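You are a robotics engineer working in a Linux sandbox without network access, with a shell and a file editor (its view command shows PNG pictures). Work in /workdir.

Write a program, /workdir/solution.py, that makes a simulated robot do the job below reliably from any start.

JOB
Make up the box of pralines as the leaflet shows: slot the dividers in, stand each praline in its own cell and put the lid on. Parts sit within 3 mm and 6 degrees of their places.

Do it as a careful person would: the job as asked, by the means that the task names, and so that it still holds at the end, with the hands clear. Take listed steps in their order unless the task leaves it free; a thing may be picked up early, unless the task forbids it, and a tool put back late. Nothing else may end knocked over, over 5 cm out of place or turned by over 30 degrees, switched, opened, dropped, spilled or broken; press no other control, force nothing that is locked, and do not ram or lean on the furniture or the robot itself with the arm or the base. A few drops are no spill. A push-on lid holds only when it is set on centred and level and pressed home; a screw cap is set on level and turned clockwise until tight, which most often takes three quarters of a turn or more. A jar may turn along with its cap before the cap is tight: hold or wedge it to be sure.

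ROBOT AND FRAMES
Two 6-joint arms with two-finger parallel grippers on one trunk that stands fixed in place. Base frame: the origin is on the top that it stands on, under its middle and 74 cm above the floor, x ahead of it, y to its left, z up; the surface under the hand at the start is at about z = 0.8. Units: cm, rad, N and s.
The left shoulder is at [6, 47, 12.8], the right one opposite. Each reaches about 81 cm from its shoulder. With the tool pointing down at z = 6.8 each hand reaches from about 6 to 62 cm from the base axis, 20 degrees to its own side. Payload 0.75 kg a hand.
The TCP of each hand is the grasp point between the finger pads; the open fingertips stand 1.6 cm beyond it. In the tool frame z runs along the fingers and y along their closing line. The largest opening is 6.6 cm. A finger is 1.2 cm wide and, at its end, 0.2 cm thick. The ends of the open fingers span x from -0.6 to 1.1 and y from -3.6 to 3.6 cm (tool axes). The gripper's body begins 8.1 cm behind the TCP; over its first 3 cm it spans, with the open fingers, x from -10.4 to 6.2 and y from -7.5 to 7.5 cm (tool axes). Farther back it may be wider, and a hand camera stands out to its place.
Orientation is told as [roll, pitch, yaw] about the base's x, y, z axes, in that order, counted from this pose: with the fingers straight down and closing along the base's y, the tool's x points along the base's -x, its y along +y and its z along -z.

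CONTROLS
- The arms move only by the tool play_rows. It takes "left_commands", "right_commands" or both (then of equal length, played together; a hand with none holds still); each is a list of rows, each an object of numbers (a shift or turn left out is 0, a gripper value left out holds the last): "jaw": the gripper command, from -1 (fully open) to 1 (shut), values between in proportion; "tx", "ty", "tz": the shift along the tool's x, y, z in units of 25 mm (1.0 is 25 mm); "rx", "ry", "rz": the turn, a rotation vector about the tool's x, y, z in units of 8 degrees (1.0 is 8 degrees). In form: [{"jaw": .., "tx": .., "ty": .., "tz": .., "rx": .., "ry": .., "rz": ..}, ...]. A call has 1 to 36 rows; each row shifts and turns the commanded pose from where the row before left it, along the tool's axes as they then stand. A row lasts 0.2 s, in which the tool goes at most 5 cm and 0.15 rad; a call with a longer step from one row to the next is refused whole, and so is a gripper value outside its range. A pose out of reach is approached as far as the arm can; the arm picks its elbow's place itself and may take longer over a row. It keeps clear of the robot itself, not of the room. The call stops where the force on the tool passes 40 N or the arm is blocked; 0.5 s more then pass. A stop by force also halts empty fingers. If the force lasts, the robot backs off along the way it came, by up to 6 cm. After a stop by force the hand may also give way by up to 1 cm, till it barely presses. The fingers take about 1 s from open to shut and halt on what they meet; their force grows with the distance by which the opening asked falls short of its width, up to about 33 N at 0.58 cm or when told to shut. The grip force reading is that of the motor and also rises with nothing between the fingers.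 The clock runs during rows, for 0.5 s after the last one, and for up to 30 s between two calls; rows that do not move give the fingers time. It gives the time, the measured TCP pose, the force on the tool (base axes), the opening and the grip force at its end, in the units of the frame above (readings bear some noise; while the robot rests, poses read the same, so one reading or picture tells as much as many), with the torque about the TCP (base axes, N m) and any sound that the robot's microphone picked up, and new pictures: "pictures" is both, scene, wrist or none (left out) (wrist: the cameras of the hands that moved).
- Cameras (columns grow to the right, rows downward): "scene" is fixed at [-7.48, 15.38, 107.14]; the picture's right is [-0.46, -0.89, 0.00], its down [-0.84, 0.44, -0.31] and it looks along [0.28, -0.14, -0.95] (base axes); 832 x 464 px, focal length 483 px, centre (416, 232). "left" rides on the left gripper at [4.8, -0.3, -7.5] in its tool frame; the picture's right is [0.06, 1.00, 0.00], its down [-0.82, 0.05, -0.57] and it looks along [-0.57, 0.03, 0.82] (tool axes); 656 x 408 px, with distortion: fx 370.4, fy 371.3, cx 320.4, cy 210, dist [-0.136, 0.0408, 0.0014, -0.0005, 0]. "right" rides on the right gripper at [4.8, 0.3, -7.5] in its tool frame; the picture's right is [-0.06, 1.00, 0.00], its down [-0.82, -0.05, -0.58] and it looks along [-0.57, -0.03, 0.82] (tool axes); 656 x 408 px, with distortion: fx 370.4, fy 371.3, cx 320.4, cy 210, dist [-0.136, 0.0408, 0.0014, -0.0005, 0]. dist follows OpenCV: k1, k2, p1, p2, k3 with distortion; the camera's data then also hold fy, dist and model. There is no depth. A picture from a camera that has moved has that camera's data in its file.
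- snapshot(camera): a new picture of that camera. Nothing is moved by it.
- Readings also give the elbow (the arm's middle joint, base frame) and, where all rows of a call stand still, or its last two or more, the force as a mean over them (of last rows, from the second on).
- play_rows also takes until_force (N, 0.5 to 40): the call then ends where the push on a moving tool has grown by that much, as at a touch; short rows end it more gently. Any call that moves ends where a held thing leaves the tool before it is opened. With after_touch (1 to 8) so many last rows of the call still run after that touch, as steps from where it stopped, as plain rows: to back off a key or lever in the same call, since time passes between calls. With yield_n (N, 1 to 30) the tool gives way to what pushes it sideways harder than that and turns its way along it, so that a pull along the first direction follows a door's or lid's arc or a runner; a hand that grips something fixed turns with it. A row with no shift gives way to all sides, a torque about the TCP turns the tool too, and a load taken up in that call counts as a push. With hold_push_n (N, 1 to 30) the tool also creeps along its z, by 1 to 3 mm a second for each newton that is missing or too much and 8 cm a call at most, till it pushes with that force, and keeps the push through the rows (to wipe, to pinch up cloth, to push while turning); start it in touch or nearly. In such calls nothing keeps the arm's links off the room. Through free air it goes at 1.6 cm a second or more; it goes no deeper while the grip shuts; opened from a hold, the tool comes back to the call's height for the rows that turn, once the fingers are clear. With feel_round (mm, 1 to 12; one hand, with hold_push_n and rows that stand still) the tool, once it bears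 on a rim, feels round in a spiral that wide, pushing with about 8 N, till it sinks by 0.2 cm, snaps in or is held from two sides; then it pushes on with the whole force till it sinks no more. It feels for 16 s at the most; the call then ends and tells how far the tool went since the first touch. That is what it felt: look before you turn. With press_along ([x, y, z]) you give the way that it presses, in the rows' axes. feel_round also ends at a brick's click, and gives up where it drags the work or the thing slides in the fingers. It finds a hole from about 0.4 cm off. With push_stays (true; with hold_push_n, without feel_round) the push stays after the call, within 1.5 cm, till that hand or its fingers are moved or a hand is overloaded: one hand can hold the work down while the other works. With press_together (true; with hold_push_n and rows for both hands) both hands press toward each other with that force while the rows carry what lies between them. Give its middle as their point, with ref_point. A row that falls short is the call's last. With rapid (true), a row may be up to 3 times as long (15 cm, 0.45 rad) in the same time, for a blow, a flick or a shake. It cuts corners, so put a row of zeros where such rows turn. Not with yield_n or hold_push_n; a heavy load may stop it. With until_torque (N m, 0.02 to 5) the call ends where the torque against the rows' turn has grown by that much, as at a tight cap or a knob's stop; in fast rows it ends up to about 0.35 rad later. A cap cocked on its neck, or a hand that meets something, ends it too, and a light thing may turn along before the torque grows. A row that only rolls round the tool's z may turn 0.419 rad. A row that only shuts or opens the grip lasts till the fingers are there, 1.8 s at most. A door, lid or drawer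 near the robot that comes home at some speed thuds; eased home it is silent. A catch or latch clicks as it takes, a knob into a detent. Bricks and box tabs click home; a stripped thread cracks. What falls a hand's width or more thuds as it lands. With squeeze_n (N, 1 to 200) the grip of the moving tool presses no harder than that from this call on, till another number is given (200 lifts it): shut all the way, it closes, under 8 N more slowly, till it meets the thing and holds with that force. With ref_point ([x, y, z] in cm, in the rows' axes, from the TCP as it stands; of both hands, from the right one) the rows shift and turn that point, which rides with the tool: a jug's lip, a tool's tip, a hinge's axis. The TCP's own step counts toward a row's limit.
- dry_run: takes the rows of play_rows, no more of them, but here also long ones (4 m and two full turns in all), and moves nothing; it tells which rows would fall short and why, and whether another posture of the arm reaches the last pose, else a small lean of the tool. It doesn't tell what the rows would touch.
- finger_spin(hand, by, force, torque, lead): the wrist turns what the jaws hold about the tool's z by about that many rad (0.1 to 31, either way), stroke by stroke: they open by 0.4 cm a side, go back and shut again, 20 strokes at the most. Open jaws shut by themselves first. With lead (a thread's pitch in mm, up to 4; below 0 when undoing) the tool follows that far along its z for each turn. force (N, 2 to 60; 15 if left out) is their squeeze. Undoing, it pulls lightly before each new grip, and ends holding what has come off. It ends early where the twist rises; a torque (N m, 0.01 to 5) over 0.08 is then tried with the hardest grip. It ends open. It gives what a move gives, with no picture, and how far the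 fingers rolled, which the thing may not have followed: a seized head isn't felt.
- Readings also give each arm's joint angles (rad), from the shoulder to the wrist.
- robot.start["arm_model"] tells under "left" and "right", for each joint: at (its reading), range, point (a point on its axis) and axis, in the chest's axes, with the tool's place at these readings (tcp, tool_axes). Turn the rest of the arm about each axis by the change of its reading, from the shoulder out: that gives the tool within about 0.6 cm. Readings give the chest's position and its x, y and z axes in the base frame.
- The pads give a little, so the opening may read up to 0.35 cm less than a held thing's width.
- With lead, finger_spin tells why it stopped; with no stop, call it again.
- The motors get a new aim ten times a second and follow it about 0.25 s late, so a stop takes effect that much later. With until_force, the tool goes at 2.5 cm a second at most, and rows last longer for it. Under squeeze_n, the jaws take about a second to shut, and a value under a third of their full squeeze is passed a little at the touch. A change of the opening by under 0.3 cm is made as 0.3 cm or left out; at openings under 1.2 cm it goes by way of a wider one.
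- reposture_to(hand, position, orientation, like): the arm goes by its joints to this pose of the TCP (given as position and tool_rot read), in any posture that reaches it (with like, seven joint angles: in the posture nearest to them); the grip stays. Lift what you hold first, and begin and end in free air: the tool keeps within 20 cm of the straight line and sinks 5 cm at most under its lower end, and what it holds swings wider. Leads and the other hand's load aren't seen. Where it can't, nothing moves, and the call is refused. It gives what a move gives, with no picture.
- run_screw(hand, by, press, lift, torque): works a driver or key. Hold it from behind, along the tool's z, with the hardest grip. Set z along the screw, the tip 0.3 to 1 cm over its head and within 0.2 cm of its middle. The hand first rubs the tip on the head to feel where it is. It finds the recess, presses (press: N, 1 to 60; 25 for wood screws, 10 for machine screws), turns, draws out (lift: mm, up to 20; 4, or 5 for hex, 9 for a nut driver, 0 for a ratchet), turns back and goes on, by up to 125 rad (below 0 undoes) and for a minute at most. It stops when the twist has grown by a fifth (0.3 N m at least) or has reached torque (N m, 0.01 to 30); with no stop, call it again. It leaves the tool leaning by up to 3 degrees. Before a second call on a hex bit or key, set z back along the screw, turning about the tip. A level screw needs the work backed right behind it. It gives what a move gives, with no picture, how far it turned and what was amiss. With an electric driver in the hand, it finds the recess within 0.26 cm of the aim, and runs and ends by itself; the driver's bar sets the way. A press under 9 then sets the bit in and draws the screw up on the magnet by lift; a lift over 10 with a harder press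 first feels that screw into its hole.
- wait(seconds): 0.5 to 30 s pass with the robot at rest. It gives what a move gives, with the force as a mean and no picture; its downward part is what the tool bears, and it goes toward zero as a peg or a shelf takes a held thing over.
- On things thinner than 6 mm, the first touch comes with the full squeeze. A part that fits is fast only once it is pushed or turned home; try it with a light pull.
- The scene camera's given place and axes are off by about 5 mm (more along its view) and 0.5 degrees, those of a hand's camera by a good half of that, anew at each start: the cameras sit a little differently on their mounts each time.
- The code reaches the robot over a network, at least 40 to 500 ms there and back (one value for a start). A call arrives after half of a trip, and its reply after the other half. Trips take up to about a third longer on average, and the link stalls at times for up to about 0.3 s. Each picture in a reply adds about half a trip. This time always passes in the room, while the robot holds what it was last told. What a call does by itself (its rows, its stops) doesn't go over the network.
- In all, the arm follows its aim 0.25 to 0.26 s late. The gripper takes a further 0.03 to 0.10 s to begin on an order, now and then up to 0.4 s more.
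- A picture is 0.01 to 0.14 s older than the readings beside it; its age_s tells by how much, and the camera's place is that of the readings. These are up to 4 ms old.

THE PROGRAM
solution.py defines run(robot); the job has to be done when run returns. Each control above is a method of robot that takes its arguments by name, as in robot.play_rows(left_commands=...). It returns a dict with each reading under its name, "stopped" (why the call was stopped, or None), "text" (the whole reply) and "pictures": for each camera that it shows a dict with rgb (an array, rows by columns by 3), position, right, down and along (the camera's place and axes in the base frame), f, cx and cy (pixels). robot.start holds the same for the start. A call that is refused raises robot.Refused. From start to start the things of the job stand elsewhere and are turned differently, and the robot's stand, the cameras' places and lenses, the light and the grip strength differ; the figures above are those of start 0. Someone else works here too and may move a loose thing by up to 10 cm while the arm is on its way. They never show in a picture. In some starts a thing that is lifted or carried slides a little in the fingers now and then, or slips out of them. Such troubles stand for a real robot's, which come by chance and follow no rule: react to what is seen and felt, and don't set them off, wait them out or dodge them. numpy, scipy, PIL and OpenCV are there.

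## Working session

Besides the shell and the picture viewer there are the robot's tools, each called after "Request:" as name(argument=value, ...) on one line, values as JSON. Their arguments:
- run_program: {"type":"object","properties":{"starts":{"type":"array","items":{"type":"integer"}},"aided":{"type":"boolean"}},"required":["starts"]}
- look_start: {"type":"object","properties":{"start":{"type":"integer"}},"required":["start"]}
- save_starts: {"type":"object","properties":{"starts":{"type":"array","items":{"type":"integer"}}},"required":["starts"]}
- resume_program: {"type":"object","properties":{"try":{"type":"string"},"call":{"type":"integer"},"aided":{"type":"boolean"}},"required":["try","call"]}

Start 0 reads:
clock: 0.0
left_position: [32.27, 14.11, 21.78]
left_tool_rot: [0.013, 0.009, -0.005]
left_wrist_force: [0.7, 0.7, -0.5]
left_torque: [-0.02, -0.03, -0.02]
left_opening: 6.59
left_grip_force: 0.1
left_joint angles: [0.897, 0.222, 0.0, 1.316, 0.0, 1.62, 0.892]
left_elbow: [13.7, 37.3, 40.79]
right_position: [32.8, -12.72, 25.12]
right_tool_rot: [-0.012, 0.014, 0.005]
right_wrist_force: [-1.1, -0.7, 0.7]
right_torque: [0.01, -0.03, 0.0]
right_opening: 6.59
right_grip_force: 0.0
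right_joint angles: [0.906, 0.293, 0.0, 1.101, 0.003, 1.766, 0.899]
right_elbow: [14.91, -35.72, 39.79]
chest position: [0.02, 0.01, 12.81]
chest axes: [[1.0, 0.0, 0.0], [0.0, 1.0, 0.0], [0.0, 0.0, 1.0]]
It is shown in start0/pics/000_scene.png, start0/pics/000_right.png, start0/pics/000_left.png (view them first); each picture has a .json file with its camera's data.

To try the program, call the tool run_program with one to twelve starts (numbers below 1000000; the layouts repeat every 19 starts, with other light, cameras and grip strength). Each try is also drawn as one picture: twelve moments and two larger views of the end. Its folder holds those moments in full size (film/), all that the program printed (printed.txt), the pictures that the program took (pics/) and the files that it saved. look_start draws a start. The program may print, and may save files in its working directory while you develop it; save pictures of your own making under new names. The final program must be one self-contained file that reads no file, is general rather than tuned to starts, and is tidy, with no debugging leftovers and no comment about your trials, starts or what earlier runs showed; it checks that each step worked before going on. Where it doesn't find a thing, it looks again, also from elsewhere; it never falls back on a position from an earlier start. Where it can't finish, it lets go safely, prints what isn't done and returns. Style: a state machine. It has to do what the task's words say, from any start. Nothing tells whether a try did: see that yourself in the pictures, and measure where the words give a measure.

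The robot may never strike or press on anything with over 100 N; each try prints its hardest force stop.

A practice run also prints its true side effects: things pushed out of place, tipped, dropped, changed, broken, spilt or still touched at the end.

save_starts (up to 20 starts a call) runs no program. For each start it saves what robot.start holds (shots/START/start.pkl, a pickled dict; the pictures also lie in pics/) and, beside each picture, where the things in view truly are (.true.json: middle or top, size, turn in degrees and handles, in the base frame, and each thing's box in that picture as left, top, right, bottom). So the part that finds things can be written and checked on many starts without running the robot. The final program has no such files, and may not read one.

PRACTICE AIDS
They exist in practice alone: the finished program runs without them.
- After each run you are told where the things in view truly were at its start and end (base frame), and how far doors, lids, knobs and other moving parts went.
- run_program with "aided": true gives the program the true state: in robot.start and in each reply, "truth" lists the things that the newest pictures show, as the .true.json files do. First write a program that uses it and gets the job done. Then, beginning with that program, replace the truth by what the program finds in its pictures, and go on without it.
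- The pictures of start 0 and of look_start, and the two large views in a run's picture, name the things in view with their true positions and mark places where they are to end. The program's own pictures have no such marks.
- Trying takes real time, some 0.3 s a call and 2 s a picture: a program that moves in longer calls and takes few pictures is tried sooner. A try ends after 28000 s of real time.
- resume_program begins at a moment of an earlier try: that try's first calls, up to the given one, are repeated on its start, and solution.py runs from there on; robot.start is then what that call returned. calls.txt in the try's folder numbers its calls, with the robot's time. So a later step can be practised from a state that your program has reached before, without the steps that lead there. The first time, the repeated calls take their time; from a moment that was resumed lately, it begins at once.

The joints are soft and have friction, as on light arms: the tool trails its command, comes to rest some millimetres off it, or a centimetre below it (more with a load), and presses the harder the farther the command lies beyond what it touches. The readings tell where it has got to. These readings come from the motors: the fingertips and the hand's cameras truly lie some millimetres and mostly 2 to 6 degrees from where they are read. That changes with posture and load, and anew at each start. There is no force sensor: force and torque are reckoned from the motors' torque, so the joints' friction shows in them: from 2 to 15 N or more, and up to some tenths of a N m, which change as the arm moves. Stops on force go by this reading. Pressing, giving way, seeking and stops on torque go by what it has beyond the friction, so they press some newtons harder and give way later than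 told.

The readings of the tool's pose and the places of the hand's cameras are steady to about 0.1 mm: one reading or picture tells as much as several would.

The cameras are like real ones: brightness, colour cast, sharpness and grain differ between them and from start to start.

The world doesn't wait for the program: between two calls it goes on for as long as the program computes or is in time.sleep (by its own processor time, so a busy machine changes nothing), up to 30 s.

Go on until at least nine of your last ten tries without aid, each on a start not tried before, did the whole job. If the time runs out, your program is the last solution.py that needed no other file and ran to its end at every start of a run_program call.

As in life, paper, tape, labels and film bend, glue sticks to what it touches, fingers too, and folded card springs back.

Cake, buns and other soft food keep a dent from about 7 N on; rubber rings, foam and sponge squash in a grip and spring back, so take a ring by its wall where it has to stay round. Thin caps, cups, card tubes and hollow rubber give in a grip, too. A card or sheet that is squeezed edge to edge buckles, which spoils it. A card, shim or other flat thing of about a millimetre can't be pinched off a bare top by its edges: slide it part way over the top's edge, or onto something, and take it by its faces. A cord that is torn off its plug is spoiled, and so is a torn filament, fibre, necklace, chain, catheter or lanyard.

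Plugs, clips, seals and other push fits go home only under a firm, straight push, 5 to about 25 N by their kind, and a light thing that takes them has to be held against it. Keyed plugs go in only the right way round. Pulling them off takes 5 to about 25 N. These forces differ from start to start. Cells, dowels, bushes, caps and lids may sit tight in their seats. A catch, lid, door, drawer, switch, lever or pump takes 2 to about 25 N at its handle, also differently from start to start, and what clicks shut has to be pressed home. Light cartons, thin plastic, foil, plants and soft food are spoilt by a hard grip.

```bash
cd /workdir; ls -laR . | head -50; cat start0/pics/*.json; nproc; free -g; python3 -V; pip list 2>/dev/null
```

```text
.:
total 16
drwxr-xr-x  4 agent agent 4096 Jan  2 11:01 .
drwxr-xr-x 22 root  root  4096 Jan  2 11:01 ..
drwxr-xr-x  2 agent agent 4096 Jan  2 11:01 pics
drwxr-xr-x  3 agent agent 4096 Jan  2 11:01 start0

./pics:
total 8
drwxr-xr-x 2 agent agent 4096 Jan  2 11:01 .
drwxr-xr-x 4 agent agent 4096 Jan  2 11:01 ..

./start0:
total 12
drwxr-xr-x 3 agent agent 4096 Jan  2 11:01 .
drwxr-xr-x 4 agent agent 4096 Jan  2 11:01 ..
drwxr-xr-x 2 agent agent 4096 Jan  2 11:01 pics

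./start0/pics:
total 1244
drwxr-xr-x 2 agent agent   4096 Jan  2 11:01 .
drwxr-xr-x 3 agent agent   4096 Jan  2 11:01 ..
-rw-r--r-- 1 agent agent    271 Jan  1  1970 000_left.json
-rw-r--r-- 1 agent agent 366635 Jan  1  1970 000_left.png
-rw-r--r-- 1 agent agent    275 Jan  1  1970 000_right.json
-rw-r--r-- 1 agent agent 337862 Jan  1  1970 000_right.png
-rw-r--r-- 1 agent agent    197 Jan  1  1970 000_scene.json
-rw-r--r-- 1 agent agent 542750 Jan  1  1970 000_scene.png
{"position": [27.71, 13.81, 29.41], "right": [-0.055, 0.9984, 0.0134], "down": [0.823, 0.0377, 0.5668], "along": [0.5653, 0.0422, -0.8238], "f": 370.4, "cx": 320.4, "cy": 210.0, "fy": 371.3, "dist": [-0.136, 0.0408, 0.0014, -0.0005, 0], "model": "radial", "age_s": 0.022}{"position": [28.21, -12.38, 32.69], "right": [0.053, 0.9985, -0.0132], "down": [0.8259, -0.0365, 0.5627], "along": [0.5613, -0.0407, -0.8266], "f": 370.4, "cx": 320.4, "cy": 210.0, "fy": 371.3, "dist": [-0.136, 0.0408, 0.0014, -0.0005, 0], "model": "radial", "age_s": 0.051}{"position": [-7.48, 15.38, 107.14], "right": [-0.4604, -0.8877, 0.0], "down": [-0.8439, 0.4377, -0.3102], "along": [0.2754, -0.1428, -0.9507], "f": 483.4, "cx": 416.0, "cy": 232.0, "age_s": 0.115}2
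               total        used        free      shared  buff/cache   available
Mem:               3           0           3           0           0           3
Swap:              0           0           0
Python 3.13.15
```

View /workdir/start0/pics/000_scene.png

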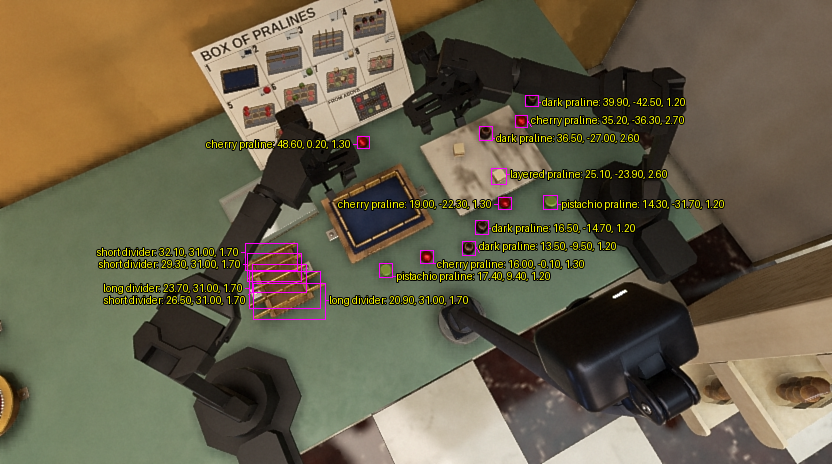

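View /workdir/start0/pics/000_right.png

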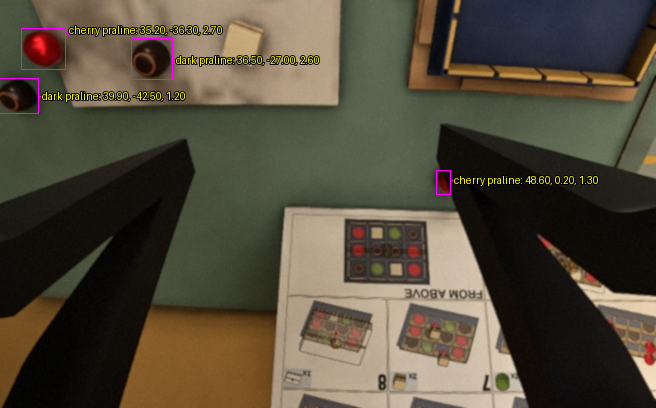

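View /workdir/start0/pics/000_left.png

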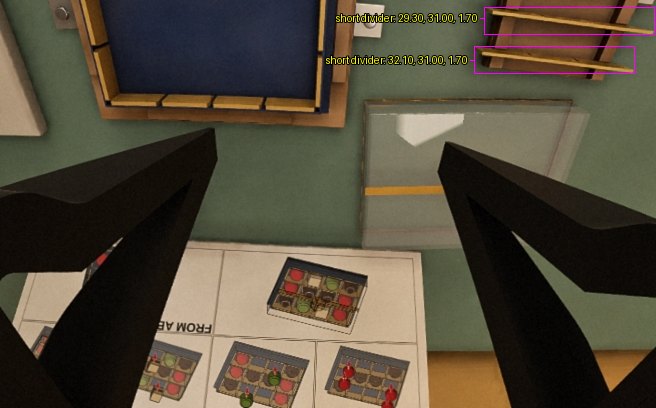

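Request:
save_starts(starts=[0,1,2,3,4,5,6,7,8,9,10,11,12,13,14,15,16,17,18])

```text
shots/0: start.pkl, pics/000_scene.true.json, pics/000_right.true.json, pics/000_left.true.json
shots/1: start.pkl, pics/000_scene.true.json, pics/000_right.true.json, pics/000_left.true.json
shots/2: start.pkl, pics/000_scene.true.json, pics/000_right.true.json, pics/000_left.true.json
shots/3: start.pkl, pics/000_scene.true.json, pics/000_right.true.json, pics/000_left.true.json
shots/4: start.pkl, pics/000_scene.true.json, pics/000_right.true.json, pics/000_left.true.json
shots/5: start.pkl, pics/000_scene.true.json, pics/000_right.true.json, pics/000_left.true.json
shots/6: start.pkl, pics/000_scene.true.json, pics/000_right.true.json, pics/000_left.true.json
shots/7: start.pkl, pics/000_scene.true.json, pics/000_right.true.json, pics/000_left.true.json
shots/8: start.pkl, pics/000_scene.true.json, pics/000_right.true.json, pics/000_left.true.json
shots/9: start.pkl, pics/000_scene.true.json, pics/000_right.true.json, pics/000_left.true.json
shots/10: start.pkl, pics/000_scene.true.json, pics/000_right.true.json, pics/000_left.true.json
shots/11: start.pkl, pics/000_scene.true.json, pics/000_right.true.json, pics/000_left.true.json
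shots/12: start.pkl, pics/000_scene.true.json, pics/000_right.true.json, pics/000_left.true.json
shots/13: start.pkl, pics/000_scene.true.json, pics/000_right.true.json, pics/000_left.true.json
shots/14: start.pkl, pics/000_scene.true.json, pics/000_right.true.json, pics/000_left.true.json
shots/15: start.pkl, pics/000_scene.true.json, pics/000_right.true.json, pics/000_left.true.json
shots/16: start.pkl, pics/000_scene.true.json, pics/000_right.true.json, pics/000_left.true.json
shots/17: start.pkl, pics/000_scene.true.json, pics/000_right.true.json, pics/000_left.true.json
shots/18: start.pkl, pics/000_scene.true.json, pics/000_right.true.json, pics/000_left.true.json
```

Request:
look_start(start=1)

```text
clock: 0.0
left_position: [28.65, 2.97, 26.3]
left_tool_rot: [0.003, 0.003, -0.005]
left_wrist_force: [0.7, -1.0, 1.1]
left_torque: [0.05, 0.01, 0.02]
left_opening: 6.6
left_grip_force: 0.0
left_joint angles: [1.094, 0.627, 0.0, 0.508, 0.002, 2.012, 1.089]
left_elbow: [16.3, 27.12, 33.6]
right_position: [33.84, -24.4, 25.68]
right_tool_rot: [-0.01, 0.012, 0.004]
right_wrist_force: [0.5, 0.3, -0.1]
right_torque: [-0.04, 0.06, 0.04]
right_opening: 6.6
right_grip_force: 0.0
right_joint angles: [0.682, 0.012, 0.0, 1.461, 0.0, 1.686, 0.677]
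right_elbow: [10.9, -42.97, 42.7]
chest position: [0.01, 0.0, 12.8]
chest axes: [[1.0, 0.0, 0.0], [0.0, 1.0, 0.0], [0.0, 0.0, 1.0]]
pictures: runs/002_start1/pics/000_scene.png, runs/002_start1/pics/000_right.png, runs/002_start1/pics/000_left.png
```

```bash
cd /workdir; ls -R shots/0; cat shots/0/pics/000_scene.true.json; echo; python3 -c "
import pickle
s=pickle.load(open('shots/0/start.pkl','rb'))
for k,v in s.items():
    if k=='pictures':
        for c,p in v.items(): print(c,{a:(b if a!='rgb' else b.shape) for a,b in p.items()})
    else: print(repr(k),repr(v))
import numpy,scipy,cv2,PIL
print(numpy.__version__,scipy.__version__,cv2.__version__,PIL.__version__)
"
```

```text
shots/0:
pics
start.pkl

shots/0/pics:
000_left.json
000_left.png
000_left.true.json
000_right.json
000_right.png
000_right.true.json
000_scene.json
000_scene.png
000_scene.true.json
{"time_s": 0.0, "things": [{"name": "long divider", "centre": [20.9, 31.0, 1.7], "size": [16.4, 0.2, 1.8], "yaw": -90.0, "tilt": 0, "foot_top_z": [0.8, 2.6], "box": [253, 283, 325, 319]}, {"name": "long divider", "centre": [23.7, 31.0, 1.7], "size": [16.4, 0.2, 1.8], "yaw": -90.0, "tilt": 0, "foot_top_z": [0.8, 2.6], "box": [249, 271, 320, 308]}, {"name": "short divider", "centre": [26.5, 31.0, 1.7], "size": [12.4, 0.2, 1.8], "yaw": -90.0, "tilt": 0, "foot_top_z": [0.8, 2.6], "box": [252, 264, 306, 292]}, {"name": "short divider", "centre": [29.3, 31.0, 1.7], "size": [12.4, 0.2, 1.8], "yaw": -90.0, "tilt": 0, "foot_top_z": [0.8, 2.6], "box": [247, 253, 301, 281]}, {"name": "short divider", "centre": [32.1, 31.0, 1.7], "size": [12.4, 0.2, 1.8], "yaw": -90.0, "tilt": 0, "foot_top_z": [0.8, 2.6], "box": [245, 243, 297, 270]}, {"name": "dark praline", "centre": [13.5, -9.5, 1.2], "size": [2.9, 2.9, 2.3], "yaw": 8.0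, "tilt": 0, "foot_top_z": [0.0, 2.3], "box": [462, 241, 475, 255]}, {"name": "dark praline", "centre": [36.5, -27.0, 2.6], "size": [2.9, 2.9, 2.3], "yaw": -129.0, "tilt": 0, "foot_top_z": [1.4, 3.7], "box": [479, 126, 492, 140]}, {"name": "dark praline", "centre": [39.9, -42.5, 1.2], "size": [2.9, 2.9, 2.3], "yaw": -64.0, "tilt": 0, "foot_top_z": [0.0, 2.3], "box": [525, 95, 538, 106]}, {"name": "dark praline", "centre": [16.5, -14.7, 1.2], "size": [2.9, 2.9, 2.3], "yaw": -20.0, "tilt": 0, "foot_top_z": [0.0, 2.3], "box": [475, 220, 488, 234]}, {"name": "cherry praline", "centre": [19.0, -22.3, 1.3], "size": [2.8, 2.8, 2.5], "yaw": -70.0, "tilt": 0, "foot_top_z": [0.0, 2.5], "box": [498, 197, 511, 209]}, {"name": "cherry praline", "centre": [48.6, 0.2, 1.3], "size": [2.8, 2.8, 2.5], "yaw": -151.0, "tilt": 0, "foot_top_z": [0.0, 2.5], "box": [357, 136, 369, 148]}, {"name": "cherry praline", "centre": [16.0, -0.1, 1.3], "size": [2.8, 2.8, 2.5], "yaw": 27.0, "tilt": 0, "foot_top_z": [0.0, 2.5], "box": [420, 250, 433, 263]}, {"name": "cherry praline", "centre": [35.2, -36.3, 2.7], "size": [2.8, 2.8, 2.5], "yaw": 89.0, "tilt": 0, "foot_top_z": [1.4, 3.9], "box": [515, 115, 527, 127]}, {"name": "pistachio praline", "centre": [17.4, 9.4, 1.2], "size": [2.8, 2.8, 2.3], "yaw": -39.0, "tilt": 0, "foot_top_z": [0.0, 2.3], "box": [379, 263, 392, 277]}, {"name": "pistachio praline", "centre": [14.3, -31.7, 1.2], "size": [2.8, 2.8, 2.3], "yaw": 60.0, "tilt": 0, "foot_top_z": [0.0, 2.3], "box": [543, 195, 557, 209]}, {"name": "layered praline", "centre": [25.1, -23.9, 2.6], "size": [2.4, 2.4, 2.3], "yaw": -87.0, "tilt": 0, "foot_top_z": [1.4, 3.7], "box": [491, 168, 506, 184]}]}
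'stopped' None
'text' 'clock: 0.0\nleft_position: [32.27, 14.11, 21.78]\nleft_tool_rot: [0.013, 0.009, -0.005]\nleft_wrist_force: [0.7, 0.7, -0.5]\nleft_torque: [-0.02, -0.03, -0.02]\nleft_opening: 6.59\nleft_grip_force: 0.1\nleft_joint angles: [0.897, 0.222, 0.0, 1.316, 0.0, 1.62, 0.892]\nleft_elbow: [13.7, 37.3, 40.79]\nright_position: [32.8, -12.72, 25.12]\nright_tool_rot: [-0.012, 0.014, 0.005]\nright_wrist_force: [-1.1, -0.7, 0.7]\nright_torque: [0.01, -0.03, 0.0]\nright_opening: 6.59\nright_grip_force: 0.0\nright_joint angles: [0.906, 0.293, 0.0, 1.101, 0.003, 1.766, 0.899]\nright_elbow: [14.91, -35.72, 39.79]\nchest position: [0.02, 0.01, 12.81]\nchest axes: [[1.0, 0.0, 0.0], [0.0, 1.0, 0.0], [0.0, 0.0, 1.0]]'
'clock' 0.0
'left_position' [32.27, 14.11, 21.78]
'left_tool_rot' [0.013, 0.009, -0.005]
'left_wrist_force' [0.7, 0.7, -0.5]
'left_torque' [-0.02, -0.03, -0.02]
'left_opening' 6.59
'left_grip_force' 0.1
'left_joint angles' [0.897, 0.222, 0.0, 1.316, 0.0, 1.62, 0.892]
'left_elbow' [13.7, 37.3, 40.79]
'right_position' [32.8, -12.72, 25.12]
'right_tool_rot' [-0.012, 0.014, 0.005]
'right_wrist_force' [-1.1, -0.7, 0.7]
'right_torque' [0.01, -0.03, 0.0]
'right_opening' 6.59
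'right_grip_force' 0.0
'right_joint angles' [0.906, 0.293, 0.0, 1.101, 0.003, 1.766, 0.899]
'right_elbow' [14.91, -35.72, 39.79]
'chest position' [0.02, 0.01, 12.81]
'chest axes' [[1.0, 0.0, 0.0], [0.0, 1.0, 0.0], [0.0, 0.0, 1.0]]
scene {'position': array([ -7.48,  15.38, 107.14]), 'right': array([-0.4604, -0.8877,  0.    ]), 'down': array([-0.8439,  0.4377, -0.3102]), 'along': array([ 0.2754, -0.1428, -0.9507]), 'f': 483.4, 'cx': 416.0, 'cy': 232.0, 'age_s': 0.115, 'rgb': (464, 832, 3)}
right {'position': array([ 28.21, -12.38,  32.69]), 'right': array([ 0.053 ,  0.9985, -0.0132]), 'down': array([ 0.8259, -0.0365,  0.5627]), 'along': array([ 0.5613, -0.0407, -0.8266]), 'f': 370.4, 'cx': 320.4, 'cy': 210.0, 'fy': 371.3, 'dist': array([-0.136 ,  0.0408,  0.0014, -0.0005,  0.    ]), 'model': 'radial', 'age_s': 0.051, 'rgb': (408, 656, 3)}
left {'position': array([27.71, 13.81, 29.41]), 'right': array([-0.055 ,  0.9984,  0.0134]), 'down': array([0.823 , 0.0377, 0.5668]), 'along': array([ 0.5653,  0.0422, -0.8238]), 'f': 370.4, 'cx': 320.4, 'cy': 210.0, 'fy': 371.3, 'dist': array([-0.136 ,  0.0408,  0.0014, -0.0005,  0.    ]), 'model': 'radial', 'age_s': 0.022, 'rgb': (408, 656, 3)}
'arm_model' {'left': {'at': [0.89745, 0.22235, 0.0, 1.31545, -0.00017, 1.61949, 0.89117], 'range': [[-3.05433, 3.05433], [-1.81514, 1.22173], [0.0, 0.0], [0.03491, 3.10669], [-3.05433, 3.05433], [-1.8326, 2.19911], [-3.05433, 3.05433]], 'point': [[6.0, 47.0, -4.8], [6.0, 47.0, 0.0], [6.0, 47.0, 0.0], [13.75, 37.29, 27.95], [26.21, 21.66, 28.61], [32.45, 13.85, 28.94], [32.35, 13.98, 18.47]], 'axis': [[0.0, 0.0, -1.0], [0.7817, 0.6236, 0.0], [0.0, 0.0, 0.0], [0.7817, 0.6236, 0.0], [-0.6233, 0.7813, -0.0329], [0.7817, 0.6236, 0.0002], [0.0097, -0.0125, 0.9999]], 'slides': [False, False, False, False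, False, False, False], 'tcp': [32.26, 14.1, 8.97], 'tool_axes': [[-0.9999, 0.0053, 0.009], [0.0055, 0.9999, 0.0124], [-0.0089, 0.0125, -0.9999]]}, 'right': {'at': [0.90583, 0.29287, 0.0, 1.1013, 0.00384, 1.76645, 0.89954], 'range': [[-3.05433, 3.05433], [-1.81514, 1.22173], [0.0, 0.0], [0.03491, 3.10669], [-3.05433, 3.05433], [-1.8326, 2.19911], [-3.05433, 3.05433]], 'point': [[6.0, -47.0, -4.8], [6.0, -47.0, 0.0], [6.0, -47.0, 0.0], [14.86, -35.7, 27.01], [27.01, -20.2, 30.52], [33.09, -12.46, 32.28], [32.93, -12.59, 21.81]], 'axis': [[0.0, 0.0, 1.0], [-0.7869, 0.6171, 0.0], [0.0, 0.0, 0.0], [-0.7869, 0.6171, 0.0], [0.6075, 0.7747, 0.1757], [-0.7873, 0.6165, 0.0038], [-0.0147, -0.0126, -0.9998]], 'slides': [False, False, False, False, False, False, False], 'tcp': [32.8, -12.71, 12.31], 'tool_axes': [[-0.9999, -0.006, 0.014], [-0.0062, 0.9999, -0.0126], [-0.0139, -0.0126, -0.9998]]}}
2.3.5 1.16.1 4.12.0 12.3.0
```

View /workdir/runs/002_start1/pics/000_scene.png

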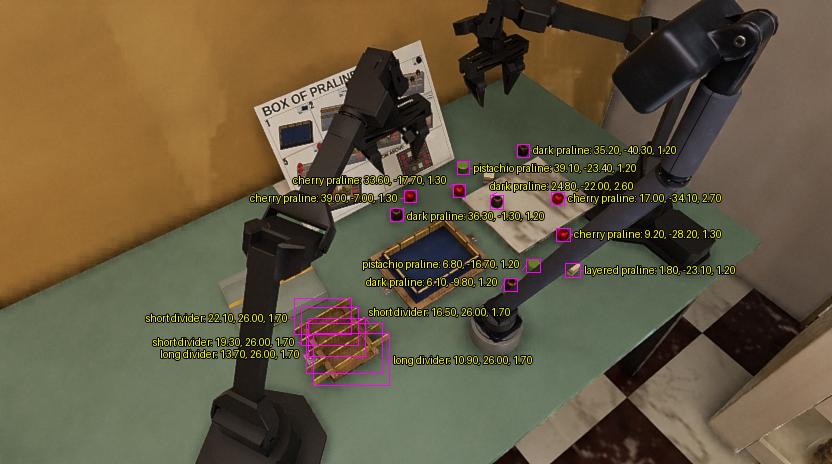

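```bash
cd /workdir; mkdir -p v tools; cat > tools/mont.py <<'E'
import cv2,sys,numpy as np
def mont(files,out,cols=2,scale=1.0,labels=None):
    ims=[]
    for i,f in enumerate(files):
        im=cv2.imread(f) if isinstance(f,str) else f.copy()
        if scale!=1: im=cv2.resize(im,None,fx=scale,fy=scale,interpolation=cv2.INTER_CUBIC if scale>1 else cv2.INTER_AREA)
        if labels: cv2.putText(im,str(labels[i]),(4,16),0,0.5,(0,255,255),1)
        ims.append(im)
    h=max(i.shape[0] for i in ims); w=max(i.shape[1] for i in ims)
    rows=(len(ims)+cols-1)//cols
    M=np.zeros((rows*h,cols*w,3),np.uint8)
    for i,im in enumerate(ims):
        M[i//cols*h:i//cols*h+im.shape[0],i%cols*w:i%cols*w+im.shape[1]]=im
    cv2.imwrite(out,M)
E
python3 -c "
import sys; sys.path.insert(0,'tools')
from mont import *
for k,r in enumerate([range(0,6),range(6,12),range(12,19)]):
    mont([f'shots/{i}/pics/000_scene.png' for i in r],f'v/sc{k}.png',2,labels=list(r))
"
```

```text
(no output)
```

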